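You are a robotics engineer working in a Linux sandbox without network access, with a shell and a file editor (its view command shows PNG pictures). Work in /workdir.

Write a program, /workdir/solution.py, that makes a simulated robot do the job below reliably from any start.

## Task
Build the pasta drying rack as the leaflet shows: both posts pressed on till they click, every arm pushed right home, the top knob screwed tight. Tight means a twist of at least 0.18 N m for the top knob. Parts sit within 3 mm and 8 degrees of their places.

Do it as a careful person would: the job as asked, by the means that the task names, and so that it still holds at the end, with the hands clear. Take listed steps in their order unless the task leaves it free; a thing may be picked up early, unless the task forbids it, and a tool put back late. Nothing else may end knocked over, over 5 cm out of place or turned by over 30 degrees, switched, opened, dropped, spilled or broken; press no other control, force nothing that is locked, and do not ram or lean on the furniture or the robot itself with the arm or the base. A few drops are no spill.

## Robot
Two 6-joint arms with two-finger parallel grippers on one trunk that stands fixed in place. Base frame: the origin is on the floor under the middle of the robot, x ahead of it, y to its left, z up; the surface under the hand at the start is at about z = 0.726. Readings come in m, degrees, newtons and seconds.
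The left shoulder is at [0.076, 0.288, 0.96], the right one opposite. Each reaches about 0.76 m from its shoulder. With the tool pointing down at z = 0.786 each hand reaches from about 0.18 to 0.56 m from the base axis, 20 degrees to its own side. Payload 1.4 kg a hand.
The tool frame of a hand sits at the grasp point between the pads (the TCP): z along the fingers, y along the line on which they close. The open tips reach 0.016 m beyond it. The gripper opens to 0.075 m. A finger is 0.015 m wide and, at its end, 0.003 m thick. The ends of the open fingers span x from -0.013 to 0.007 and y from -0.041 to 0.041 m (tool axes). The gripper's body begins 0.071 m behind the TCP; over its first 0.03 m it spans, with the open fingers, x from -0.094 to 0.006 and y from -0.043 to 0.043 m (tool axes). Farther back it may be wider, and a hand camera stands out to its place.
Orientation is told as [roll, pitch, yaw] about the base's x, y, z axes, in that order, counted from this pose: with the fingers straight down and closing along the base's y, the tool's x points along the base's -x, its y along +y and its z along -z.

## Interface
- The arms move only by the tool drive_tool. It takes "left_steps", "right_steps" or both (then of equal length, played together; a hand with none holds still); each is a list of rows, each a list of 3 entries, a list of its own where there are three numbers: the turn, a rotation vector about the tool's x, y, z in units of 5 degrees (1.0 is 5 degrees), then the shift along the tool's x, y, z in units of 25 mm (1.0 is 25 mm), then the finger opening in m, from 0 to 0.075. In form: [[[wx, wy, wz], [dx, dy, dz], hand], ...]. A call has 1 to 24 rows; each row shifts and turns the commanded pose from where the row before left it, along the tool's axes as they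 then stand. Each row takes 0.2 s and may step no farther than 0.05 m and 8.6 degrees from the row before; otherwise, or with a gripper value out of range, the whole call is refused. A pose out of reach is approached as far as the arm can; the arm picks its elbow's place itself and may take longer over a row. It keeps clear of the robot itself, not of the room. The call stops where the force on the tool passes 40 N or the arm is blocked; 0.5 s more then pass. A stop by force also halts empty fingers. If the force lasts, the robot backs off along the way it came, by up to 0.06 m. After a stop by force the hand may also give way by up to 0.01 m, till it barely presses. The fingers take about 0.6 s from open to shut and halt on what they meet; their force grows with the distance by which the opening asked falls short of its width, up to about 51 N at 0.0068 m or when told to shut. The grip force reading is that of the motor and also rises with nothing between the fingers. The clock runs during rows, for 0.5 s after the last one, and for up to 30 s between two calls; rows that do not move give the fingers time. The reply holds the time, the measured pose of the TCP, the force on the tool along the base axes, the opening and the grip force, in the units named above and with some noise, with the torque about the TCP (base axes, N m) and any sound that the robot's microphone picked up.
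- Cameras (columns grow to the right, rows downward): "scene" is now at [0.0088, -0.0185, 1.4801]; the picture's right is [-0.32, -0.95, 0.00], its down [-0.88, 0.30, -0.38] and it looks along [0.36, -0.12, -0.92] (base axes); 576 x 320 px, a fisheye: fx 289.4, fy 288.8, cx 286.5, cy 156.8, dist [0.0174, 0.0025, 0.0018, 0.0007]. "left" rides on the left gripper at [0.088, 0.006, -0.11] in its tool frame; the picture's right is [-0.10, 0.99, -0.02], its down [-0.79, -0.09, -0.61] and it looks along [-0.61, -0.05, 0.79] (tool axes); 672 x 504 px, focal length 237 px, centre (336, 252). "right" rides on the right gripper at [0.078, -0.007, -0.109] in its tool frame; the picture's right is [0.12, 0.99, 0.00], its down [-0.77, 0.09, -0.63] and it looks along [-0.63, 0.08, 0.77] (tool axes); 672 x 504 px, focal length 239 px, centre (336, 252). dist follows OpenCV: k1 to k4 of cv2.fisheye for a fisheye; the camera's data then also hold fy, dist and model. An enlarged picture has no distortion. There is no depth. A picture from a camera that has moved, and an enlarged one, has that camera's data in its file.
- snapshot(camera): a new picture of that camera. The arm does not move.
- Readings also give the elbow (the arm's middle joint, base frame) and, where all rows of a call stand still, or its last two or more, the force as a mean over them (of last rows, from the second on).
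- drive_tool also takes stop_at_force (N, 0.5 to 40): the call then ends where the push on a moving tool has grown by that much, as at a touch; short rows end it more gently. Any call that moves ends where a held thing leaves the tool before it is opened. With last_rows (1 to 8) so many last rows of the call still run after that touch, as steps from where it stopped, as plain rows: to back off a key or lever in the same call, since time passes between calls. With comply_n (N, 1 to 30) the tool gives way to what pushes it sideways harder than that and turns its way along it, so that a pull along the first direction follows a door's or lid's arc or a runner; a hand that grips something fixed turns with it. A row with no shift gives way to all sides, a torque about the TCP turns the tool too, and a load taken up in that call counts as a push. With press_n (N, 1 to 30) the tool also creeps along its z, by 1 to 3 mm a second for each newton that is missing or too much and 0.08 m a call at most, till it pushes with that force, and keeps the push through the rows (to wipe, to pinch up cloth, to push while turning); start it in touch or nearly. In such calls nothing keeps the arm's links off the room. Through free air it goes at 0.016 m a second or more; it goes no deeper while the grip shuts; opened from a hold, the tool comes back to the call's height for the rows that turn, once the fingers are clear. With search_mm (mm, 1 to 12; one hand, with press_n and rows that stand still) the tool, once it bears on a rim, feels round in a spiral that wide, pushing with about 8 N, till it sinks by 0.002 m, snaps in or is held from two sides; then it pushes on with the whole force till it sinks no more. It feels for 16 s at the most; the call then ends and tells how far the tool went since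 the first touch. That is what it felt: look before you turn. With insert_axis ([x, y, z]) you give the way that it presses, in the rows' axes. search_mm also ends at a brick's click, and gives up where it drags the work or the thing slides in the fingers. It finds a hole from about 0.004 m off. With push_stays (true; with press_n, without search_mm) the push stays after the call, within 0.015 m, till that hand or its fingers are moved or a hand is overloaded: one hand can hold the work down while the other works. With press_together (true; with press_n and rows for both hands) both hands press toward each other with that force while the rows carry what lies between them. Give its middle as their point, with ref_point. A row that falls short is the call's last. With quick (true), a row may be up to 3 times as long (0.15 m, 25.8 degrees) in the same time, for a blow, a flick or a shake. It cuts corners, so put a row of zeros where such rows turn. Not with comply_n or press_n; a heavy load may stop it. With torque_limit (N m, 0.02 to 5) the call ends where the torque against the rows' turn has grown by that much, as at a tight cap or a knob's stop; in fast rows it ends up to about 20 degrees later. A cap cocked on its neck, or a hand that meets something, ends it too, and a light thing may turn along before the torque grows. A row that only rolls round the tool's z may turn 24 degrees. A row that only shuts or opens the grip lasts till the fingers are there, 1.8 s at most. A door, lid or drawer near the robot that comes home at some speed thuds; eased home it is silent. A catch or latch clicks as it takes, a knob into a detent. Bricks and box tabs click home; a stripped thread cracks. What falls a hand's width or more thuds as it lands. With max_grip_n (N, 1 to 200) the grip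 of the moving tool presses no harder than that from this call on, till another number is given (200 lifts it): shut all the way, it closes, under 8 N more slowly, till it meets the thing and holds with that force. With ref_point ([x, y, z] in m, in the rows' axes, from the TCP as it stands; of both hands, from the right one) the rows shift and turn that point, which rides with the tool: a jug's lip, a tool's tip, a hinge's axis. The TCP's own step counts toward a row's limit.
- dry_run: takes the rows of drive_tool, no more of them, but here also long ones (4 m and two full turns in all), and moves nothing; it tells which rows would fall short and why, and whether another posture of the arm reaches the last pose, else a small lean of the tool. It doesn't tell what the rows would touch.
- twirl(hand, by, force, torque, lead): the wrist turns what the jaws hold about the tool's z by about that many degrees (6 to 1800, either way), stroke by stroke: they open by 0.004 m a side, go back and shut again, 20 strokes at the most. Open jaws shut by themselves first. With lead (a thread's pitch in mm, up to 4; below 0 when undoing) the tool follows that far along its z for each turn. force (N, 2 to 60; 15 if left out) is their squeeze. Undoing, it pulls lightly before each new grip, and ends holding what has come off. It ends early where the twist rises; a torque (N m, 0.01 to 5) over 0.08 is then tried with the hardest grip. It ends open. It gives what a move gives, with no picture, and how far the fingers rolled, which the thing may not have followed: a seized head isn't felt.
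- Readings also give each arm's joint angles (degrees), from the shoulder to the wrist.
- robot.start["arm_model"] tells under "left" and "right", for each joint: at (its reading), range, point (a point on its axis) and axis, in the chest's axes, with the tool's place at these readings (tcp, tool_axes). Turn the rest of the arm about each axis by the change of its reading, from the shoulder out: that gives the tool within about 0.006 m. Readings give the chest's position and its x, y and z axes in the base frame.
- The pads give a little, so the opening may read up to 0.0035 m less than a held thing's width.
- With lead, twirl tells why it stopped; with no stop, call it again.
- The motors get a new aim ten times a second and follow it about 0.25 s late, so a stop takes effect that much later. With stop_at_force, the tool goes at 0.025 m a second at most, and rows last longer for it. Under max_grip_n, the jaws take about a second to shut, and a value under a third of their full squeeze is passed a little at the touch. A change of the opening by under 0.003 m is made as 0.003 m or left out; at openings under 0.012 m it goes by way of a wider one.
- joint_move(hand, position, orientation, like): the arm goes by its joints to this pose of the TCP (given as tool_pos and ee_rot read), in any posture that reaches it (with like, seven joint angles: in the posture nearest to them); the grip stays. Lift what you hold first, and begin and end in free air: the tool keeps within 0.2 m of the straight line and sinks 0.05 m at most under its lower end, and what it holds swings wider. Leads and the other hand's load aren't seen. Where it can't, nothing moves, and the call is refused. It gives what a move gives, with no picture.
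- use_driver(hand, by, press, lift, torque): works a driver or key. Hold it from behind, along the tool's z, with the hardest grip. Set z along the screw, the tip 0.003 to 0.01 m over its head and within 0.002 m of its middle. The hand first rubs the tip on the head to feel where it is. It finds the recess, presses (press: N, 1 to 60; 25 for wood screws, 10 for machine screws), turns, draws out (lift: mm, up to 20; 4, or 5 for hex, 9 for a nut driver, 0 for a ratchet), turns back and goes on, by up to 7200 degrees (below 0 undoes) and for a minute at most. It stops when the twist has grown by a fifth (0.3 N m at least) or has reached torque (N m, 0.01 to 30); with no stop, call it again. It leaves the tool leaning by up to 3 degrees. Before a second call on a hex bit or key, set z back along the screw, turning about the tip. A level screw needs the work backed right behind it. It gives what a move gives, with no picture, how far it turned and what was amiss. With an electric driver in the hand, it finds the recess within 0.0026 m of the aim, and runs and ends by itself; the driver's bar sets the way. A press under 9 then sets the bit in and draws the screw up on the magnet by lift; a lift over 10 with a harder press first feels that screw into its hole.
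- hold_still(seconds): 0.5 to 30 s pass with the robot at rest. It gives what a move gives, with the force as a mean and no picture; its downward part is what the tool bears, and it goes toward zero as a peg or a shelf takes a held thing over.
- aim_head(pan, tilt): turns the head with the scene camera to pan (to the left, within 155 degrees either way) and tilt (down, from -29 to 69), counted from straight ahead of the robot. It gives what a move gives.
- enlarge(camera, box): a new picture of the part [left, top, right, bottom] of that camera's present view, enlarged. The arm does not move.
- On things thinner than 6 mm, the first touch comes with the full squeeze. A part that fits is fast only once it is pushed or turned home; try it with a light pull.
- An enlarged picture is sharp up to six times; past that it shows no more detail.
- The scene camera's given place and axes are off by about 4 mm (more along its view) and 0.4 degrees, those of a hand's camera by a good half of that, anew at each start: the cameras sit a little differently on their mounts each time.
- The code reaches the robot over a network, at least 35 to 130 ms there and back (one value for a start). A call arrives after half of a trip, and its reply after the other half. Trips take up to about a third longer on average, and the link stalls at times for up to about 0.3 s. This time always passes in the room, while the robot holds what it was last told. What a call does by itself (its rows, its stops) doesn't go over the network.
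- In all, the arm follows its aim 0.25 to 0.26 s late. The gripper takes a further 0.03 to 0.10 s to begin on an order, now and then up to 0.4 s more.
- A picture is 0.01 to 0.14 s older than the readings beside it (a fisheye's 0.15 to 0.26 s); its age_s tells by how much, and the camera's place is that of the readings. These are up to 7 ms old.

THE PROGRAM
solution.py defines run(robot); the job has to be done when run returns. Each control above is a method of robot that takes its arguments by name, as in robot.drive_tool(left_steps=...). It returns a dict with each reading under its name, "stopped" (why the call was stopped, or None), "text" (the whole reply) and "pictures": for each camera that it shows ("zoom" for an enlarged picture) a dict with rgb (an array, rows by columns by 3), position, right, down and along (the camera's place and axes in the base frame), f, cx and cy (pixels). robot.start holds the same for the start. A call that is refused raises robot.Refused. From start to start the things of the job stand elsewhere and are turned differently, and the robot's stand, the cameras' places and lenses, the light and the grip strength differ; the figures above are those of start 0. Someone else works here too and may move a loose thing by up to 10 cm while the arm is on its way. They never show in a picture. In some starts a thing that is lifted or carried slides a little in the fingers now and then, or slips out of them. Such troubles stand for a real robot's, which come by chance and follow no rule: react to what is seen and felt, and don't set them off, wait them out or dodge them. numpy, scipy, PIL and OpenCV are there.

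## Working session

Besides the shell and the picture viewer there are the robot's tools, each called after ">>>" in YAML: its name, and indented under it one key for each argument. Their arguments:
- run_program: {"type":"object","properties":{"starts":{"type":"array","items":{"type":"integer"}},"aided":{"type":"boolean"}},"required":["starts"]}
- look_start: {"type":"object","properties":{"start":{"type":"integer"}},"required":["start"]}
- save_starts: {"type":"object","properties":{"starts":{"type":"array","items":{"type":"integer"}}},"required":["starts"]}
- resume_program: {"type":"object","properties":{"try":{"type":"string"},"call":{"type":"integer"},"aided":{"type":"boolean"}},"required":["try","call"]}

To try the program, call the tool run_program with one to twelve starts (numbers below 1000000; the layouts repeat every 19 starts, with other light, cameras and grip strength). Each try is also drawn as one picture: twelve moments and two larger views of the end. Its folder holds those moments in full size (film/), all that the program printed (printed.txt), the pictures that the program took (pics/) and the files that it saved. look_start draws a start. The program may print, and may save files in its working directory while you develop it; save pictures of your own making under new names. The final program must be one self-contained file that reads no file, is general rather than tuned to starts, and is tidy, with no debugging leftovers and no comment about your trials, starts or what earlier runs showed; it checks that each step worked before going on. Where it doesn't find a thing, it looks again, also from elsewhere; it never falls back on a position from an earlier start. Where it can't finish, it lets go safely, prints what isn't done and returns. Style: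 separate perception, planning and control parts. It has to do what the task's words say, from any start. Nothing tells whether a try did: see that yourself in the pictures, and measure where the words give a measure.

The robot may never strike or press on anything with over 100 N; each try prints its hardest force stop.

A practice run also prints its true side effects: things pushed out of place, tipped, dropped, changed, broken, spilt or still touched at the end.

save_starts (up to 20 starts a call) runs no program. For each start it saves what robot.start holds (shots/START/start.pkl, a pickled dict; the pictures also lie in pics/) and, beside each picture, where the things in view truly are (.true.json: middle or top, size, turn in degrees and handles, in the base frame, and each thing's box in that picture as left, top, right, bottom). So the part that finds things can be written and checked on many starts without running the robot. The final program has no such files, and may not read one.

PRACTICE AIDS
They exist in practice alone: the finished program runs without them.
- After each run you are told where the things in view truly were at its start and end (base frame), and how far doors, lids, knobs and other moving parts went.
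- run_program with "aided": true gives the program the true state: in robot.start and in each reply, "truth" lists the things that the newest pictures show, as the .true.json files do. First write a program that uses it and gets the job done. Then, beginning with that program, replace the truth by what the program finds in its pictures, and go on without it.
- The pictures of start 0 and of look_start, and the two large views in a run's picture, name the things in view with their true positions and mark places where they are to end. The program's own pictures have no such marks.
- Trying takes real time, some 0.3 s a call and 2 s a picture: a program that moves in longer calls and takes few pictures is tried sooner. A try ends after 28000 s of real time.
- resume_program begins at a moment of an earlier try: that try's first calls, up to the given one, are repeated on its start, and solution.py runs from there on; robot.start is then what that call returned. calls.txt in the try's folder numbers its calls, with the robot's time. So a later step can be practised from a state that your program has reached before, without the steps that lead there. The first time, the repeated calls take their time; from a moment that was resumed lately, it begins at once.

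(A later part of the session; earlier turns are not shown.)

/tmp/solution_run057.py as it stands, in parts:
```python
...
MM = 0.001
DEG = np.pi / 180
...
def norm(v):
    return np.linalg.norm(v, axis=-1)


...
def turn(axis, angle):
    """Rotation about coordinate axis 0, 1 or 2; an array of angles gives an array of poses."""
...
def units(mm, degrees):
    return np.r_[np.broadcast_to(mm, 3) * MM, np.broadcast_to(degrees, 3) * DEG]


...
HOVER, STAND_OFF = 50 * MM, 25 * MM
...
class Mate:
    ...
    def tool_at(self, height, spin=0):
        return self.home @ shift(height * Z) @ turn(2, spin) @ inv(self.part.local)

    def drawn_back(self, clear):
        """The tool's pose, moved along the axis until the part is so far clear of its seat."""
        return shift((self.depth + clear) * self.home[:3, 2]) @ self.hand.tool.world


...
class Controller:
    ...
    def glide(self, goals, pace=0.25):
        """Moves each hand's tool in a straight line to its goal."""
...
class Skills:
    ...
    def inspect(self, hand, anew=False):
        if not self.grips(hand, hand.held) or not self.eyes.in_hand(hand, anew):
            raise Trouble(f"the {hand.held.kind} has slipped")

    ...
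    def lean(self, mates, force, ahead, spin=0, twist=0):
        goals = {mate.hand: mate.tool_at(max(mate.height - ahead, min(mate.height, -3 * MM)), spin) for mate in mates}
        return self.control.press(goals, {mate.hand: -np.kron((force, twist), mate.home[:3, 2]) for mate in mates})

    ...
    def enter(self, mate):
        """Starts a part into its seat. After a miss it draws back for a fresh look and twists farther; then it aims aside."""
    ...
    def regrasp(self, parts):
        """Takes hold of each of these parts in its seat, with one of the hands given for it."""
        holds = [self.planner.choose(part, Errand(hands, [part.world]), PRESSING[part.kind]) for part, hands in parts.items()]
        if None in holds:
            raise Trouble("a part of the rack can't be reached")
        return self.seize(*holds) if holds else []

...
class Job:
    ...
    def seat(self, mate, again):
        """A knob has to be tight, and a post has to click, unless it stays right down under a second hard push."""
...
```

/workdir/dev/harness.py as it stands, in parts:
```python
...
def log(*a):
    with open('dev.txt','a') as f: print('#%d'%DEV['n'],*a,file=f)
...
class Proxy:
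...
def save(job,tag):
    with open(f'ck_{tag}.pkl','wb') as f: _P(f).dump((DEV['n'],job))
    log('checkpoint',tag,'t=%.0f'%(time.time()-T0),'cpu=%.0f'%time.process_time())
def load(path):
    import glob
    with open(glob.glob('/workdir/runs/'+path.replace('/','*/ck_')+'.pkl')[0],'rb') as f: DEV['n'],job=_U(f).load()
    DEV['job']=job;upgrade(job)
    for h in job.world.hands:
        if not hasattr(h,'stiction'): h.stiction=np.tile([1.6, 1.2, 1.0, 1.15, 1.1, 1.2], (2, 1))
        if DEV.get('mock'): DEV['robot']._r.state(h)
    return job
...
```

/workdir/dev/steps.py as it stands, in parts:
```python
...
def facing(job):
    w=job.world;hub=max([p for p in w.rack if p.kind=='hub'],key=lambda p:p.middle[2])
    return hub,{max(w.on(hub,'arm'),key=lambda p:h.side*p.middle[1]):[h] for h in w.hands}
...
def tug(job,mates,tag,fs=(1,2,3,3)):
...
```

```bash
cd /workdir; dev/lt 061
```

```text
#347 hold arm left 0.8 121.8 tilt 210 29 [0.362 0.024 0.924]
#349 hold arm right 1.0 121.8 tilt 210 29 [0.331 -0.141 0.924]
#354 rack 0.92(647)/0.96(632)/0.95(955) [347.3 -58.4 756.3] lon0.6 arm0.4 arm0.9 arm0.7 arm0.4 hub0.1
#357 take arm (([0.6, -0. , 1.2, 0.4, -0.2, 0. ]), 0.0103) (([0.8, -0.2, 0.4, -0. , 0.1, 0. ]), 0.0103)
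#357 checkpoint held t=22 cpu=1
#358 TRUTH held [0.349, -0.065, 0.918] 0 @78 r84.7 y0.6 z6 a0 t9 e26 | @-102 r84.9 y-0.3 z6 a0 t30 e28
#359 out [-0.8 1.3 2.6 -0.1 0.3 0.2]
#360 TRUTH out [0.348, -0.065, 0.918] 0 @78 r83.7 y0.4 z6 a0 t9 e26 | @-100 r84.5 y1.6 z6 a1 t29 e28
#361 out [-1.5 0.3 4.7 -0.2 0.5 0.4]
#362 TRUTH out [0.347, -0.067, 0.918] 0 @78 r84.7 y0.6 z6 a0 t9 e26 | @-100 r84.5 y1.6 z6 a1 t29 e28
#363 out [-1.1 -0.1 8.4 -0.1 0.3 0. ]
#364 TRUTH out [0.347, -0.067, 0.918] 0 @78 r84.7 y0.6 z6 a0 t9 e26 | @-101 r88.8 y0.5 z6 a1 t28 e28
#364 checkpoint out t=56 cpu=1
#365 lean 0 True [0.5 0.8 -0.3 -0. -0.3 -0.1] [-1.1 -1.1 7.1 -0.1 0.3 -0.2] [-3.89 0.47 0.14] [1.74 -2.65 0.31]
#366 TRUTH F0 [0.347, -0.067, 0.918] 0 @78 r84.7 y0.6 z6 a0 t9 e26 | @-101 r88.6 y1.5 z6 a1 t28 e28
#367 lean 1 True [0.3 1.9 -1.9 0.2 -0.3 -0.1] [-1.2 -0.9 4.4 -0.2 0.2 -0.3] [-4.39 0.96 0.12] [2.49 -2.51 0.16]
#368 TRUTH F1 [0.347, -0.067, 0.918] 0 @78 r84.7 y0.6 z6 a0 t9 e26 | @-101 r85.7 y0.8 z6 a1 t28 e28
#369 lean 2 True [0.3 1.8 -2.5 0.2 -0.2 -0. ] [-1.2 -0.9 3. -0.1 0.2 -0.2] [-5.32 3.25 0.26] [2.55 -3.99 0.71]
#370 TRUTH F2 [0.347, -0.067, 0.918] 0 @78 r84.7 y0.6 z6 a0 t9 e26 | @-100 r84.5 y1.6 z6 a1 t28 e28
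#371 lean 4 True [0.3 1.5 -2.7 -0. -0.3 0.3] [-0.9 -0.6 2.9 0.3 0.2 -0.6] [-4.67 5.75 0.19] [1.84 -8.6 2.28]
#372 TRUTH F4 [0.347, -0.067, 0.918] 0 @78 r84.7 y0.6 z6 a0 t8 e26 | @-101 r84.7 y0.6 z6 a1 t28 e28
#373 lean 6 True [0.4 1.1 -2.4 -0.1 -0.3 0.2] [-0.7 -0. 2.6 0.2 0.1 -0.4] [-3.91 6.61 0.04] [-2.68 -8.99 1.47]
#374 TRUTH F6 [0.347, -0.067, 0.918] 0 @78 r84.7 y0.6 z6 a0 t8 e26 | @-101 r83.5 y1.4 z6 a1 t28 e28
#375 lean 8 True [0.3 1. -2.7 0.2 -0.3 0.1] [-0.5 -0. 2.6 0.2 0.1 -0.4] [-5.8 8.52 0.41] [-2.3 -10.81 1.4 ]
#376 TRUTH F8 [0.347, -0.067, 0.918] 0 @77 r84.9 y-0.3 z6 a0 t8 e26 | @-101 r83.5 y1.4 z6 a1 t28 e28
#377 lean 10 True [-0.3 0.9 -3. 0.2 -0.3 0.1] [-0.4 -0.4 2.1 0.2 0.1 -0.4] [3.47 9.48 2.34] [-3.68 -11.55 0.91]
#378 TRUTH F10 [0.347, -0.067, 0.918] 0 @77 r84.9 y-0.3 z6 a0 t8 e26 | @-101 r83.5 y1.4 z6 a1 t28 e28
#379 lean 12 True [0.2 -0. -1.8 -0.1 -0.2 0.1] [-0.1 0.6 1.2 0.2 0. -0.3] [1.31 10.67 1.59] [-2.64 -14.33 0.82]
#380 TRUTH F12 [0.349, -0.066, 0.918] 0 @78 r84.7 y0.6 z6 a0 t8 e26 | @-101 r83.7 y0.4 z6 a1 t28 e28
#381 lean 14 True [0. -0.1 -2.5 -0.1 -0.2 0.1] [-0.3 0.7 1.1 0.3 0. -0.2] [2.58 14.24 1.75] [-1.46 -17.22 1.42]
#382 TRUTH F14 [0.349, -0.066, 0.918] 0 @78 r84.7 y0.6 z6 a0 t8 e26 | @-101 r83.7 y0.4 z6 a1 t28 e28
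#383 lean 16 True [0.1 -0.4 -2.6 -0.1 -0.2 0. ] [-0.1 0.7 1. 0.2 -0. -0.2] [3.93 16.94 2.16] [-3.55 -19.45 1.36]
#384 TRUTH F16 [0.349, -0.066, 0.918] 0 @78 r84.7 y0.6 z6 a0 t8 e26 | @-101 r83.7 y0.4 z6 a1 t28 e28
#385 lean 18 True [0.3 -1.1 -2.9 -0.2 -0.2 -0. ] [-0.1 0.9 1. 0.3 -0. -0.1] [3.37 16.72 2.04] [-3.37 -19.39 1.7 ]
#386 TRUTH F18 [0.349, -0.066, 0.918] 0 @78 r84.7 y0.6 z6 a0 t8 e26 | @-101 r83.7 y0.4 z6 a1 t28 e28
#387 lean 20 True [0.2 -1.1 -3. -0.2 -0.1 -0.2] [0.2 1. 0.8 0.2 -0.1 -0.2] [2.25 18.17 0.74] [-3.97 -21.49 1.19]
#388 TRUTH F20 [0.349, -0.066, 0.918] 0 @78 r84.7 y0.6 z6 a0 t8 e26 | @-101 r83.7 y0.4 z6 a1 t28 e28
#389 lean 22 True [0.1 -0.4 -2.3 0.1 -0.2 -0.3] [-0.4 0.4 0.1 0.1 0. -0.1] [-2.36 19.94 -0.93] [-3.64 -23.72 0.74]
#390 TRUTH F22 [0.348, -0.065, 0.918] 0 @78 r84.7 y0.6 z6 a0 t9 e26 | @-101 r83.7 y0.4 z6 a1 t28 e28
#391 lean 24 True [-0.2 -1.9 -2.6 -0.2 -0.1 -0.4] [-0. 0.3 0.1 0.1 -0.1 -0.1] [3.43 23.08 1.04] [-4.96 -24.91 1.01]
#392 TRUTH F24 [0.348, -0.065, 0.918] 0 @77 r84.9 y-0.3 z6 a0 t9 e26 | @-101 r83.5 y1.4 z6 a1 t28 e28
#393 lean 26 True [-0.1 -2.1 -2.9 0.3 -0.1 -0.7] [-0.2 0.9 -0.2 0.2 -0. -0. ] [-1.31 24.08 0.26] [-3.7 -27.75 1.72]
#394 TRUTH F26 [0.348, -0.065, 0.918] 0 @77 r84.9 y-0.3 z6 a-1 t9 e26 | @-101 r83.5 y1.4 z6 a1 t28 e28
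#395 lean 28 True [-0.4 -4.3 -3.3 -0.2 -0.1 -0.9] [-0.1 0.5 -0.7 0.1 0. -0. ] [9.38 25.69 1.69] [-6.82 -28.57 0.73]
#396 TRUTH F28 [0.348, -0.064, 0.918] 0 @77 r84.0 y-0.6 z6 a-1 t8 e26 | @-100 r84.5 y1.6 z6 a1 t27 e28
#397 lean 19.599999999999998 True [-0. -0. -2.5 0.5 0. -0.5] [-0.2 0.1 -0.1 0. 0. -0. ] [8.82 19.31 3.57] [-4.27 -18.62 1.37]
#398 lean 9.799999999999999 True [-0.1 0.9 -1.5 0. 0. -0.4] [-0.4 -0.2 -0.1 -0.1 0.1 0.1] [7.39 9.37 2.2 ] [-1.31 -8.75 0.78]
#399 lean 0 True [-0.1 1.2 -0.5 0. 0. -0. ] [-0.8 0.2 0. 0. 0.1 -0.2] [-5.58 1.13 -0.24] [0.7 -1.72 0.14]
#399 checkpoint in t=226 cpu=1
#400 TUG straight 1 [1.9 1.2] [-4.89 -0.96 0.01] [0.25 2.25 0.82]
#401 TUG straight 2 [2.5 2.8] [-5.19 -3.01 0.09] [0.57 2.37 0.53]
#402 TUG straight 3 [4.1 6. ] [-1.15 -3.31 -0.19] [3.29 1.13 0.93]
#403 TRUTH tugged [0.349, -0.063, 0.918] 0 @78 r84.7 y-0.9 z6 a-1 t8 e26 | @-101 r90.8 y-0.7 z6 a0 t27 e26
```

```bash
cd /workdir && cat >> dev/steps.py <<'EOF'
def r_true(job):
    r=job.link.robot.snapshot(camera='scene');t=r.get('truth') or []
    t=t['things'] if isinstance(t,dict) else t
    up=[x for x in t if x['centre'][2]>0.86]
    h=max([x for x in up if 'hub' in x['name']],key=lambda x:x['centre'][2])
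    arms=[x for x in up if 'arm' in x['name'] and abs(x['centre'][2]-h['centre'][2]-0.006)<0.02]
    two=[max(arms,key=lambda x:sd*x['centre'][1]) for sd in (1,-1)]
    rs=[1e3*norm((np.array(x['centre'])-h['centre'])[:2]) for x in two]
    log('R',np.round(rs,1),'roll',[x['tilt'] for x in two],'z',[x['centre'][2] for x in two],h['centre'],h['tilt'])
    return rs
EOF
cat > dev/x5.py <<'EOF'
def run(robot):
    Proxy(robot);job=load('054_start258/pair7');w=job.world;s=job.skills
    hub,two=facing(job)
    mates=s.regrasp(two);L,R=mates
    for h in (6.5,8.5,10.5,12.5):
        for _ in range(8):
            out=r_true(job)[1]-84
            if out>h-0.6: break
            s.control.glide({R.hand:R.tool_at(R.height+min(3,h-out)*MM)},0.1);log('out',(R.offset/units(1,1)).round(1))
        for F in (0,1,2,2,3,3,4,4):
            s.lean(mates,F,1*MM)
        out=r_true(job)[1]-84
        if out>2.5: break
        s.lean(mates,0,0)
    else: return
    save(job,'back')
    for F in (6,8,10,12,14,16,18,20,22,24,26,28):
        s.lean(mates,F,1*MM)
        r_true(job)
    for share in (0.7,0.35,0): s.lean(mates,share*F,0)
    save(job,'in')
    if not tug(job,mates,'straight'): return
    for a in (2,4,6,8,10):
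        for sp in (a,-a,0):
            s.lean(mates,0,0,sp*DEG);log('torque',*[m.hand.torque.round(2) for m in mates]);r_true(job)
        if not tug(job,mates,'twist%d'%a): return
EOF
dev/mk dev/x5.py
```

```text
(no output)
```

>>> resume_program:
  try: "054_start258"
  call: 347
  aided: true

```text
start 258: the program ran to its end; ended at 721 s after 104 calls; force stops 0; side effects: rack arm1 is still touched; rack arm7 is still touched; picture: runs/062_start258/film.png
truly, at the start (base frame, m): rack foot middle [0.336, -0.074, 0.757], turned 144.0 degrees; six-sided hub middle [0.578, -0.024, 0.75], turned 126.0 degrees; drying arm middle [0.396, 0.072, 0.755], turned 171.0 degrees; drying arm middle [0.402, 0.112, 0.755], turned 171.0 degrees; drying arm middle [0.409, 0.152, 0.755], turned 171.0 degrees; drying arm middle [0.415, 0.192, 0.755], turned 171.0 degrees; drying arm middle [0.421, 0.233, 0.755], turned 171.0 degrees; drying arm middle [0.427, 0.273, 0.755], turned 171.0 degrees; six-sided hub middle [0.495, -0.377, 0.753], turned 27.0 degrees; drying arm middle [0.35, -0.235, 0.755], turned -9.0 degrees; drying arm middle [0.344, -0.275, 0.755], turned 171.0 degrees; drying arm middle [0.338, -0.315, 0.755], turned 171.0 degrees; drying arm middle [0.332, -0.356, 0.755], turned 171.0 degrees; drying arm middle [0.326, -0.396, 0.755], turned 171.0 degrees; drying arm middle [0.32, -0.436, 0.755], turned 171.0 degrees; long post middle [0.493, -0.1, 0.754], turned -9.0 degrees
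truly, at the end (base frame, m): rack foot middle [0.348, -0.07, 0.757], turned -161.0 degrees; six-sided hub middle [0.579, -0.024, 0.75], turned 125.0 degrees; drying arm middle [0.285, -0.013, 0.924], turned 138.0 degrees; drying arm middle [0.365, 0.013, 0.924], turned 78.0 degrees; drying arm middle [0.409, 0.152, 0.755], turned 171.0 degrees; drying arm middle [0.415, 0.192, 0.755], turned 171.0 degrees; drying arm middle [0.421, 0.233, 0.755], turned 171.0 degrees; drying arm middle [0.427, 0.273, 0.755], turned 171.0 degrees; six-sided hub middle [0.348, -0.07, 0.918], turned 138.0 degrees; drying arm middle [0.413, -0.125, 0.923], turned 141.0 degrees; drying arm middle [0.331, -0.153, 0.924], turned -101.0 degrees; drying arm middle [0.338, -0.315, 0.755], turned 171.0 degrees; drying arm middle [0.332, -0.356, 0.755], turned 171.0 degrees; drying arm middle [0.326, -0.396, 0.755], turned 171.0 degrees; drying arm middle [0.32, -0.436, 0.755], turned 171.0 degrees; long post middle [0.348, -0.07, 0.851], turned -44.0 degrees
```

```bash
cd /workdir; dev/lt 062
```

```text
#347 hold arm left 0.8 121.8 tilt 210 29 [0.362 0.024 0.924]
#349 hold arm right 1.0 121.8 tilt 210 29 [0.331 -0.141 0.924]
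#354 rack 0.92(647)/0.96(632)/0.95(955) [347.3 -58.4 756.3] lon0.6 arm0.4 arm0.9 arm0.7 arm0.4 hub0.1
#357 take arm (([0.6, -0. , 1.2, 0.4, -0.2, 0. ]), 0.0103) (([0.8, -0.2, 0.4, -0. , 0.1, 0. ]), 0.0103)
#358 R [84.7 84.9] roll [9, 30] z [0.924, 0.924] [0.349, -0.065, 0.918] 0
#359 out [-0.4 1.3 2.4 -0. 0.1 0.3]
#360 R [83.7 84.5] roll [9, 29] z [0.924, 0.924] [0.348, -0.065, 0.918] 0
#361 out [-1.5 1.2 3.5 -0.1 0.4 0.6]
#362 R [84.7 84.7] roll [9, 29] z [0.924, 0.924] [0.348, -0.066, 0.918] 0
#363 out [-1.4 1. 4.7 -0. 0.4 0.5]
#364 R [84.7 85.7] roll [9, 29] z [0.924, 0.924] [0.348, -0.066, 0.918] 0
#365 out [-1.5 0.6 6.3 0.1 0.4 0.3]
#366 R [84.7 87.7] roll [9, 29] z [0.924, 0.924] [0.348, -0.066, 0.918] 0
#367 out [-1.4 -0.2 7.7 -0.2 0.4 0.3]
#368 R [84.7 89.8] roll [9, 29] z [0.924, 0.924] [0.348, -0.066, 0.918] 0
#369 out [-1.5 0.1 7.6 0. 0.3 -0.1]
#370 R [84.7 89.8] roll [9, 28] z [0.924, 0.925] [0.348, -0.066, 0.918] 0
#371 out [-1.5 0.1 7.6 -0. 0.3 0.1]
#372 R [84.7 89.8] roll [9, 28] z [0.924, 0.925] [0.348, -0.066, 0.918] 0
#373 out [-1.4 -0.2 7.5 -0.1 0.3 0.1]
#374 lean 0 True [0.5 0.5 0.2 -0.1 -0.3 -0.1] [-1.5 0.1 7.3 -0.1 0.3 0.1] [-3.98 0.85 -0.24] [0.64 -1.87 1.51]
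#375 lean 1 True [0.3 1.1 -1.1 0.1 -0.3 -0. ] [-1.2 0.3 4.7 -0.1 0.2 0. ] [-4.88 0.79 -0.18] [2.28 -2.26 1.12]
#376 lean 2 True [0.5 1.4 -1.6 0.1 -0.1 0.1] [-1.2 -0.1 2.1 -0.2 0.3 0.1] [-5.87 2.51 -0.15] [3.79 -3.17 0.93]
#377 lean 2 True [0.3 1.3 -1.6 0.1 -0.1 0.1] [-1.6 -0.2 1.8 0.2 0.2 -0.4] [-2.89 4.3 -0.07] [2.81 -6.54 1.79]
#378 lean 3 True [0.3 1.1 -1.8 0. -0.1 0.1] [-1. -0.1 1.8 0.3 0.1 -0.6] [-1.89 5.44 -0.05] [0.62 -7.02 2.07]
#379 lean 3 True [0.3 1.1 -1.8 0. -0.1 0.1] [-1. -0. 1.8 0.3 0.1 -0.5] [-1.97 5.76 0.02] [1.15 -7.5 2.71]
#380 lean 4 True [0.3 0.9 -1.9 0. -0.2 0.1] [-0.7 -0.1 1.8 0.2 0.1 -0.5] [-3.1 6.14 0.03] [0.44 -6.76 2.19]
#381 lean 4 True [0.2 0.9 -2. -0. -0.2 0.1] [-0.8 0.1 1.8 0.3 0.1 -0.5] [-1.61 5.94 0.41] [-0.02 -6.62 1.61]
#382 R [83.7 84.7] roll [8, 28] z [0.924, 0.924] [0.348, -0.066, 0.918] 0
#383 lean 0 True [0.4 0.7 -0.7 -0. -0.1 0.1] [-0.7 0.3 2.1 0.1 0.1 -0.2] [-4.79 1.01 0.08] [0.8 -1.46 1.46]
#384 R [83.7 84.7] roll [8, 28] z [0.924, 0.924] [0.348, -0.066, 0.918] 0
#385 out [-0.7 1.1 3.6 0. 0.2 0.2]
#386 R [83.7 84.5] roll [8, 28] z [0.924, 0.924] [0.348, -0.066, 0.918] 0
#387 out [-0.8 0.4 4.9 -0.2 0.2 0.3]
#388 R [83.7 84.5] roll [8, 28] z [0.924, 0.924] [0.347, -0.067, 0.918] 0
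#389 out [-1.4 -0.1 5.4 -0.2 0.3 0.3]
#390 R [84.9 84.5] roll [8, 28] z [0.924, 0.924] [0.346, -0.068, 0.919] 0
#391 out [-1.4 -0.3 5.8 -0.3 0.3 0.3]
#392 R [84.9 84.5] roll [8, 28] z [0.924, 0.924] [0.346, -0.068, 0.919] 0
#393 out [-1. -0.4 8.1 -0.1 0.2 -0.2]
#394 R [84.9 87.7] roll [8, 28] z [0.924, 0.924] [0.346, -0.068, 0.918] 0
#395 out [-0.6 -0.3 9.7 -0.1 0.3 -0.1]
#396 R [84.9 88.6] roll [8, 28] z [0.924, 0.924] [0.346, -0.068, 0.918] 0
#397 out [-0.8 -0.4 11.8 0. 0.3 -0. ]
#398 R [84.9 90.6] roll [8, 28] z [0.924, 0.924] [0.346, -0.068, 0.918] 0
#399 out [-0.8 -1. 12.4 -0.3 0.4 0.1]
#400 lean 0 True [-0.8 2.1 -3.4 0.2 0.1 0.2] [-1. -1. 11.5 -0. 0.1 -0.4] [-1.51 1.94 0.35] [3.02 -2.99 0.66]
#401 lean 1 True [-0.7 2. -3.4 0.2 0.1 0.3] [-0.8 -0.8 8.8 0.1 0.3 -0.4] [-2.46 1.57 0.3 ] [3.45 -3.51 1.49]
#402 lean 2 True [-0.7 1.9 -3.5 0.1 0. 0.3] [-0.8 -1.2 5.6 -0.3 0.3 -0.1] [-0.86 1.8 0.14] [1.5 -2.35 -1.25]
#403 lean 2 True [-0.7 1.7 -3.4 0.1 0.1 0.3] [-1. -0.9 4.2 -0. 0.1 -0.1] [-2.22 2.25 -0.01] [3.6 -4.48 1.18]
#404 lean 3 True [-0.8 1.6 -3.4 0.1 0.1 0.2] [-0.8 -0.8 3.9 0.1 0.1 -0.3] [-1.07 4.08 0.46] [-1.81 -5.32 1.38]
#405 lean 3 True [-0.7 1.7 -3.4 0.1 0.1 0.2] [-0.7 -0.8 3.9 0. 0.1 -0.3] [-1.01 3.87 0.84] [-2.27 -5.26 1.22]
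#406 lean 4 True [-0.6 1.5 -3.5 0.1 0. 0.3] [-0.4 -0.5 3.9 0.2 0. -0.6] [-1.81 5.08 0.67] [-1.35 -6.56 1.62]
#407 lean 4 True [-0.7 1.3 -3.3 0. 0.1 0.2] [-0.4 -0.4 3.9 0.2 0. -0.5] [-2.05 4.63 0.01] [-0.54 -7.02 1.21]
#408 R [84.7 84.7] roll [8, 27] z [0.924, 0.924] [0.347, -0.068, 0.918] 0
#409 lean 0 True [-0.4 0.9 -2.3 -0. 0. 0.2] [-0.6 -0.2 4. 0. 0.1 -0.1] [-5.28 0.91 -0.39] [-0.53 -1.36 0.35]
#410 R [84.7 84.7] roll [8, 28] z [0.924, 0.924] [0.347, -0.068, 0.918] 0
#411 out [-0.8 0.4 6.6 0.1 0.1 0. ]
#412 R [84.7 86.7] roll [8, 28] z [0.924, 0.924] [0.347, -0.068, 0.918] 0
#413 out [-0.7 0.2 8.4 0.1 0.2 0.1]
#414 R [84.7 87.7] roll [8, 28] z [0.924, 0.924] [0.347, -0.068, 0.918] 0
#415 out [-0.6 -0. 11. 0.2 0.2 0.1]
#416 R [84.7 90.8] roll [8, 28] z [0.924, 0.924] [0.347, -0.068, 0.918] 0
#417 out [-0.7 -0.7 14. 0.2 0.1 0.1]
#418 R [84.7 93.9] roll [8, 28] z [0.924, 0.925] [0.347, -0.068, 0.918] 0
#419 lean 0 True [-0.5 1. -2.8 0.1 0. 0.2] [-0.6 -0.5 13.4 0. 0.1 -0.1] [-1.85 0.64 -0.02] [-4.99 0.47 0.09]
#420 lean 1 True [-1. 1.2 -3.2 0.1 0.1 0.2] [-0.8 -0.3 10.8 0. 0.1 -0.2] [-0.04 0.65 0.27] [0. -1.34 -0.06]
#421 lean 2 True [-0.7 1.3 -3.3 0.1 0. 0.2] [-0.6 -0.4 8.3 -0.3 0.2 0.2] [-3.24 1.67 0.11] [2.88 -2.71 1.68]
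#422 lean 2 True [-0.9 1.1 -3.4 0.1 0.1 0.1] [-0.7 -0.7 5.1 -0.3 0.3 0. ] [-1.71 1.88 0.09] [4.01 -3.86 0.95]
#423 lean 3 True [-0.5 1.3 -3.7 0.1 0. 0.2] [-0.6 -0.6 3.9 0. 0.1 -0.3] [-1.3 3.97 0.42] [3.09 -5.88 1.16]
#424 lean 3 True [-0.6 1.2 -3.7 0. 0. 0.2] [-0.4 -0.5 3.8 0.2 -0. -0.7] [-1.31 4.39 -0.39] [2.52 -7.44 1.65]
#425 lean 4 True [-0.7 1. -3.8 0. -0. 0.2] [-0.5 -0.5 3.7 0.2 0.1 -0.5] [1.56 4.94 1.02] [1.28 -7.29 1.58]
#426 lean 4 True [-0.5 1. -3.7 0. -0. 0.1] [-0.4 -0.4 3.7 0.2 0. -0.5] [0.8 5.59 1.56] [-0.69 -7.6 1.5 ]
#427 R [84.9 84.7] roll [8, 27] z [0.924, 0.924] [0.347, -0.068, 0.918] 0
#428 lean 0 True [-0.8 0.7 -3.1 -0. 0. 0.2] [-0.5 -0.2 3.9 0. 0.1 -0.1] [-2.27 1.86 0.67] [-0.49 -1.5 0.59]
#429 R [84.9 84.5] roll [8, 27] z [0.924, 0.924] [0.347, -0.068, 0.918] 0
#430 out [-0.2 0.7 5.8 0.1 0.1 0.2]
#431 R [83.7 84.5] roll [8, 28] z [0.924, 0.924] [0.347, -0.068, 0.918] 0
#432 out [-0.7 0.6 7.7 0.1 0.2 0.3]
#433 R [83.7 86.7] roll [8, 28] z [0.924, 0.924] [0.347, -0.068, 0.918] 0
#434 out [-0.2 0.6 9.7 -0. 0. 0.2]
#435 R [84. 88.6] roll [8, 28] z [0.924, 0.924] [0.347, -0.068, 0.918] 0
#436 out [-0.3 0.3 12.3 0.1 0. 0. ]
#437 R [84. 91.8] roll [8, 28] z [0.924, 0.924] [0.347, -0.068, 0.918] 0
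#438 out [-0.3 0.4 14.9 0.1 -0. 0.1]
#439 R [84. 93.7] roll [8, 28] z [0.924, 0.925] [0.347, -0.068, 0.918] 0
#440 out [-0.4 0.2 17.7 0.1 0.1 0. ]
#441 R [84. 96.9] roll [8, 28] z [0.924, 0.925] [0.347, -0.068, 0.918] 0
#442 lean 0 True [-0.6 0.5 -3. -0. 0. 0.1] [-0.2 -0.6 16.8 0. 0.1 -0.3] [-2.85 0.92 0.28] [-1.7 -0.26 -0.02]
#443 lean 1 True [-0.9 0.8 -3.5 0. 0.1 0.1] [-0.9 -0.4 15. -0.1 0.1 -0.1] [-2.15 0.43 0.08] [1.27 -1.99 0.31]
#444 lean 2 True [-1. -0.3 -4.5 0.1 0.1 -0.3] [-0.8 0.1 12.8 -0.3 0.1 0.2] [0.46 1.08 1.03] [2.52 -2.76 0.61]
#445 lean 2 True [-1. 0.1 -4.9 0.1 0.1 -0.2] [-0.7 0.4 10. -0.2 0.3 0.1] [-1.6 1.73 0. ] [3.63 -3.15 0.9 ]
#446 lean 3 True [-1.1 0.2 -5.4 0.1 0.1 -0.2] [-0.4 -0.1 6.9 -0.3 0.3 0.3] [-1.08 2.53 -0.1 ] [4.17 -3.64 0.22]
#447 lean 3 True [-1. 0.2 -5.4 0.2 0.1 -0.2] [-0.2 0. 5.7 0. 0.1 -0.2] [-0.2 3.5 0.6] [3.08 -6.38 1.26]
#448 lean 4 True [-1. -0.2 -5.4 0.1 0.1 -0.3] [-0.1 0.3 5.5 0.3 -0.2 -0.4] [1.66 4.25 1.21] [2.08 -7.53 1.25]
#449 lean 4 True [-0.9 -0.1 -5.5 0.1 0.1 -0.2] [-0.3 0.3 5.4 0.2 -0.1 -0.2] [0.12 5.27 0.8 ] [-0.69 -6.71 1.39]
#450 R [84.7 84.7] roll [8, 27] z [0.924, 0.924] [0.348, -0.07, 0.918] 0
#451 lean 0 True [-1.2 -0.2 -4.8 0. 0.1 -0.1] [-0.4 1.5 6.3 0. 0. 0.4] [1.56 1.22 1.62] [-1.06 0.09 0.59]
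```

```bash
cd /workdir && cat > dev/x6.py <<'EOF'
def ramp(job,mates,top=28):
    s=job.skills
    for F in range(2,top+1,2):
        if not s.lean(mates,F,1*MM): F-=2;break
        r_true(job)
    for share in (0.7,0.35,0): s.lean(mates,share*F,0)
def twisting(job,mates):
    s=job.skills
    for a in (3,6,10):
        for sp in (a,-a,0):
            s.lean(mates,0,0,sp*DEG);log('torque',*[m.hand.torque.round(2) for m in mates]);r_true(job)
        if not tug(job,mates,'twist%d'%a): return
def run(robot):
    Proxy(robot);job=load('054_start258/pair7');w=job.world;s=job.skills
    hub,two=facing(job)
    mates=s.regrasp(two);L,R=mates
    s.control.glide({R.hand:R.drawn_back(STAND_OFF)},0.1);r_true(job)
    s.inspect(R.hand)
    s.enter(R);r_true(job)
    save(job,'back')
    ramp(job,mates)
    save(job,'in')
    if not tug(job,mates,'straight'): return
    twisting(job,mates)
EOF
dev/mk dev/x6.py
```

```text
(no output)
```

>>> resume_program:
  try: "054_start258"
  call: 347
  aided: true

```text
start 258: the program ran to its end; ended at 683 s after 66 calls; force stops 0; side effects: rack arm1 is still touched; rack arm7 is still touched; picture: runs/063_start258/film.png
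truly, at the start (base frame, m): rack foot middle [0.336, -0.074, 0.757], turned 144.0 degrees; six-sided hub middle [0.578, -0.024, 0.75], turned 126.0 degrees; drying arm middle [0.396, 0.072, 0.755], turned 171.0 degrees; drying arm middle [0.402, 0.112, 0.755], turned 171.0 degrees; drying arm middle [0.409, 0.152, 0.755], turned 171.0 degrees; drying arm middle [0.415, 0.192, 0.755], turned 171.0 degrees; drying arm middle [0.421, 0.233, 0.755], turned 171.0 degrees; drying arm middle [0.427, 0.273, 0.755], turned 171.0 degrees; six-sided hub middle [0.495, -0.377, 0.753], turned 27.0 degrees; drying arm middle [0.35, -0.235, 0.755], turned -9.0 degrees; drying arm middle [0.344, -0.275, 0.755], turned 171.0 degrees; drying arm middle [0.338, -0.315, 0.755], turned 171.0 degrees; drying arm middle [0.332, -0.356, 0.755], turned 171.0 degrees; drying arm middle [0.326, -0.396, 0.755], turned 171.0 degrees; drying arm middle [0.32, -0.436, 0.755], turned 171.0 degrees; long post middle [0.493, -0.1, 0.754], turned -9.0 degrees
truly, at the end (base frame, m): rack foot middle [0.349, -0.065, 0.757], turned -161.0 degrees; six-sided hub middle [0.578, -0.024, 0.75], turned 125.0 degrees; drying arm middle [0.285, -0.01, 0.924], turned 139.0 degrees; drying arm middle [0.366, 0.018, 0.924], turned 78.0 degrees; drying arm middle [0.409, 0.152, 0.755], turned 171.0 degrees; drying arm middle [0.415, 0.192, 0.755], turned 171.0 degrees; drying arm middle [0.421, 0.233, 0.755], turned 171.0 degrees; drying arm middle [0.427, 0.273, 0.755], turned 171.0 degrees; six-sided hub middle [0.349, -0.065, 0.918], turned 139.0 degrees; drying arm middle [0.414, -0.119, 0.923], turned 140.0 degrees; drying arm middle [0.332, -0.152, 0.925], turned -102.0 degrees; drying arm middle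 [0.338, -0.315, 0.755], turned 171.0 degrees; drying arm middle [0.332, -0.356, 0.755], turned 171.0 degrees; drying arm middle [0.326, -0.396, 0.755], turned 171.0 degrees; drying arm middle [0.32, -0.436, 0.755], turned 171.0 degrees; long post middle [0.349, -0.065, 0.851], turned -44.0 degrees
```

```bash
cd /workdir; dev/lt 063
```

```text
#347 hold arm left 0.8 121.8 tilt 210 29 [0.362 0.024 0.924]
#349 hold arm right 1.0 121.8 tilt 210 29 [0.331 -0.141 0.924]
#354 rack 0.92(647)/0.96(636)/0.95(955) [347.3 -58.4 756.3] lon0.6 arm0.4 arm0.9 arm0.7 arm0.4 hub0.1
#359 take arm (([0.3, 0.1, 0.4, 0.2, 0.3, -0.1]), 0.0103) (([0.2, -0.4, -0.3, 0. , 0. , 0.1]), 0.0106)
#361 R [83.5 124.7] roll [9, 30] z [0.924, 0.926] [0.35, -0.065, 0.918] 0
#362 in hand arm 0.90 [-0.6 -0.9 -1. -0.3 0.5 -0. ]
#364 look 0.96(211)/0.94(660) 0.94(76)/0.97(90) [2.2 -1.3 40. -0.3 -0.7 -0.3] doubt 0.54 [346.9 -58.5 756.4]
#368 look 0.95(237)/0.94(660) 0.94(77)/0.95(89) [0.5 -0.3 20.2 -0.3 0.2 -0. ] doubt 0.48 [346.7 -58.5 756.4]
#369 creep [0.4 -0.8 18.3 -0.3 0.2 -0.3]
#370 creep [-0.2 0.6 16.1 -0.2 0.2 -0.2]
#371 creep [0.8 1.1 14. -0.3 -0.1 -0.2]
#372 lean 0.0 True [0.8 -0.2 11.8 0.1 -0. -0.5] [4.02 -3.36 1.08]
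#373 lean 0.75 True [0.8 -0.2 9.3 0.1 0. -0.2] [3.86 -3.4 0.37]
#374 lean 0 True [1. -0.3 10. -0.1 0. 0.1] [-2.45 1.7 -1.83]
#376 look 0.96(216)/0.95(661) 0.94(73)/1.00(70) [1.1 -0.4 9.7 -0.2 0. 0.1] doubt 0.53 [346.8 -58.5 756.5]
#377 R [83.5 95.1] roll [9, 31] z [0.924, 0.924] [0.35, -0.065, 0.918] 0
#377 checkpoint back t=117 cpu=2
#378 lean 2 True [0.9 -0.3 0.1 -0.3 -0.4 0.1] [0.1 -1.2 7.4 -0.4 0.1 0. ] [-5.96 0.89 -1.7 ] [0.46 -1.63 -1.01]
#379 R [84.7 92. ] roll [8, 31] z [0.924, 0.925] [0.35, -0.066, 0.919] 0
#380 lean 4 True [-0.4 0.2 -1.2 -0. 0. 0.1] [-0.7 -1.1 5.1 -0.1 0.2 -0.2] [-5.62 3.46 -1.03] [2.7 -5.15 0.55]
#381 R [84.7 88.8] roll [8, 31] z [0.925, 0.925] [0.349, -0.067, 0.92] 0
#382 lean 6 True [-0.3 -0.3 -2. 0.1 -0.1 -0.2] [0.2 -0.8 3.5 -0.1 -0. -0.2] [0.24 6.29 0.64] [0.75 -6.11 0.44]
#383 R [84.7 86.9] roll [8, 31] z [0.925, 0.925] [0.349, -0.068, 0.919] 0
#384 lean 8 True [-0.6 -0.9 -3.5 -0.1 0. -0.2] [0.5 -0.5 1.6 -0.3 -0.1 0.1] [3.59 7.56 1.5 ] [2.07 -8.86 0.33]
#385 R [84.9 83.7] roll [8, 32] z [0.925, 0.924] [0.349, -0.069, 0.918] 0
#386 lean 10 True [-0.2 -1. -3.3 -0.1 -0. -0.2] [0.3 -0.2 0.9 -0. -0. -0.1] [2.31 9.08 0.97] [-0.11 -12.35 1.21]
#387 R [83.7 84.9] roll [8, 32] z [0.924, 0.924] [0.35, -0.068, 0.918] 0
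#388 lean 12 True [-0.3 -1.2 -3.3 -0.1 -0. -0.2] [0.4 -0.3 0.5 0.1 -0.1 -0.3] [2.92 10.92 0.88] [1.46 -15. 1.16]
#389 R [84.7 84. ] roll [8, 32] z [0.924, 0.924] [0.35, -0.068, 0.918] 0
#390 lean 14 True [0. -1. -3.1 -0. -0. -0.4] [0.5 0.1 0.1 0.2 -0.1 -0.2] [-1.26 12.42 -0.32] [-3.5 -14.96 0.88]
#391 R [84.7 84. ] roll [8, 32] z [0.924, 0.924] [0.35, -0.068, 0.918] 0
#392 lean 16 True [-0.1 -1.2 -3.1 -0.1 -0. -0.3] [0.2 0.4 -0.3 0.1 -0. 0. ] [-0.89 14.87 -0.64] [-5.74 -16.17 0.63]
#393 R [83.7 84.7] roll [8, 33] z [0.924, 0.924] [0.35, -0.067, 0.918] 0
#394 lean 18 True [0.1 -1.4 -3.2 -0.1 -0. -0.4] [0.2 0.5 -0.7 0.1 -0.1 0. ] [-2.44 16.35 -1.19] [-4.49 -18.77 0.76]
#395 R [84.7 84.7] roll [8, 33] z [0.924, 0.924] [0.35, -0.067, 0.918] 0
#396 lean 20 True [-0.5 -2.3 -3.4 -0.2 -0. -0.4] [0.2 0.8 -1.1 0.1 -0. 0. ] [1.26 18.27 0.03] [-5.44 -19.53 1.26]
#397 R [84.7 83.7] roll [8, 33] z [0.924, 0.924] [0.35, -0.067, 0.918] 0
#398 lean 22 True [-0.3 -2.7 -3.5 -0.2 0. -0.5] [0.3 0.5 -1.5 0.1 -0.1 -0.1] [3.76 19.92 1.28] [-6.53 -22.17 0.73]
#399 R [84.7 83.7] roll [7, 33] z [0.924, 0.924] [0.35, -0.067, 0.918] 0
#400 lean 24 True [-0.2 -2.1 -3.7 -0.1 0. -0.7] [0.5 0.9 -2. 0.2 -0.1 0. ] [0.78 21.89 -0.05] [-5.65 -25.18 1.33]
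#401 R [84.7 83.7] roll [7, 34] z [0.924, 0.924] [0.35, -0.067, 0.918] 0
#402 lean 26 True [-0.4 -2.8 -4. -0.3 0. -0.7] [-0.1 0.9 -2.9 0.1 0. 0.1] [1.33 23.99 -0.17] [-5.23 -25.89 1.46]
#403 R [83.7 84.7] roll [7, 34] z [0.924, 0.925] [0.35, -0.066, 0.918] 0
#404 lean 28 True [-0.2 -3.6 -4.1 -0.4 0. -0.8] [0.1 0.6 -3. 0.2 -0. -0.1] [-0.91 24.49 -0.42] [-3.76 -25.53 0.97]
#405 R [83.7 84.9] roll [7, 34] z [0.925, 0.925] [0.35, -0.066, 0.918] 0
#406 lean 19.599999999999998 True [-0.8 -1.5 -3.7 0.1 0.1 -0.6] [-0.6 -0.1 -3. -0. 0. -0. ] [-1.51 18.84 -0.17] [-4.16 -16.26 -0.18]
#407 lean 9.799999999999999 True [-0.3 -0.3 -2.6 -0.1 -0. 0.3] [-0.4 0.1 -2.7 -0.1 0. 0.1] [5.22 10.41 2.39] [-3.18 -9.12 1.12]
#408 lean 0 True [-0. -0.2 -1.6 0.1 0.1 0.1] [-0.4 1. -2. 0.1 0. 0.1] [1.29 0.89 0.87] [2.7 -2.34 1.39]
#408 checkpoint in t=310 cpu=3
#409 TUG straight 1 [1.8 1.5] [0.99 -1.11 0.55] [3.42 1.07 1.15]
#410 TUG straight 2 [2.9 2.2] [-2.79 -3.06 0.28] [0.12 2.72 0.51]
#411 TUG straight 3 [3.4 3.7] [0.81 -4.06 -0.03] [1.31 2.91 0.9 ]
#412 TRUTH tugged [0.349, -0.065, 0.918] 0 @77 r84.9 y-1.8 z6 a-1 t7 e24 | @-101 r88.6 y-0.1 z7 a-1 t34 e29
```

```bash
cd /workdir && sed -n '1,12p' dev/x6.py >> dev/steps.py && cat > dev/x7.py <<'EOF'
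def run(robot):
    Proxy(robot);job=load('054_start258/pair7');w=job.world;s=job.skills
    hub,two=facing(job)
    mates=s.regrasp(two);L,R=mates
    s.control.glide({R.hand:R.tool_at(10*MM)},0.1);r_true(job)
    for sp in (-10,-20,-28):
        s.control.glide({R.hand:R.tool_at(11*MM,sp*DEG)},0.1);r_true(job)
    R.seat=R.seat@turn(2,-28*DEG)
    save(job,'back')
    ramp(job,mates,24)
    save(job,'in')
    if not tug(job,mates,'straight'): return
    twisting(job,mates)
EOF
dev/mk dev/x7.py
```

```text
(no output)
```

>>> resume_program:
  try: "054_start258"
  call: 347
  aided: true

```text
start 258: the program ran to its end; ended at 716 s after 86 calls; force stops 0; side effects: rack arm1 is still touched; rack arm7 is still touched; picture: runs/064_start258/film.png
truly, at the start (base frame, m): rack foot middle [0.336, -0.074, 0.757], turned 144.0 degrees; six-sided hub middle [0.578, -0.024, 0.75], turned 126.0 degrees; drying arm middle [0.396, 0.072, 0.755], turned 171.0 degrees; drying arm middle [0.402, 0.112, 0.755], turned 171.0 degrees; drying arm middle [0.409, 0.152, 0.755], turned 171.0 degrees; drying arm middle [0.415, 0.192, 0.755], turned 171.0 degrees; drying arm middle [0.421, 0.233, 0.755], turned 171.0 degrees; drying arm middle [0.427, 0.273, 0.755], turned 171.0 degrees; six-sided hub middle [0.495, -0.377, 0.753], turned 27.0 degrees; drying arm middle [0.35, -0.235, 0.755], turned -9.0 degrees; drying arm middle [0.344, -0.275, 0.755], turned 171.0 degrees; drying arm middle [0.338, -0.315, 0.755], turned 171.0 degrees; drying arm middle [0.332, -0.356, 0.755], turned 171.0 degrees; drying arm middle [0.326, -0.396, 0.755], turned 171.0 degrees; drying arm middle [0.32, -0.436, 0.755], turned 171.0 degrees; long post middle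 [0.493, -0.1, 0.754], turned -9.0 degrees
truly, at the end (base frame, m): rack foot middle [0.348, -0.068, 0.757], turned -161.0 degrees; six-sided hub middle [0.579, -0.024, 0.75], turned 125.0 degrees; drying arm middle [0.286, -0.011, 0.924], turned 137.0 degrees; drying arm middle [0.365, 0.014, 0.924], turned 78.0 degrees; drying arm middle [0.409, 0.152, 0.755], turned 171.0 degrees; drying arm middle [0.415, 0.192, 0.755], turned 171.0 degrees; drying arm middle [0.421, 0.233, 0.755], turned 171.0 degrees; drying arm middle [0.427, 0.273, 0.755], turned 171.0 degrees; six-sided hub middle [0.348, -0.068, 0.918], turned 137.0 degrees; drying arm middle [0.407, -0.129, 0.923], turned 133.0 degrees; drying arm middle [0.332, -0.151, 0.924], turned -101.0 degrees; drying arm middle [0.338, -0.315, 0.755], turned 171.0 degrees; drying arm middle [0.332, -0.356, 0.755], turned 171.0 degrees; drying arm middle [0.326, -0.396, 0.755], turned 171.0 degrees; drying arm middle [0.32, -0.436, 0.755], turned 171.0 degrees; long post middle [0.348, -0.068, 0.851], turned -44.0 degrees
```

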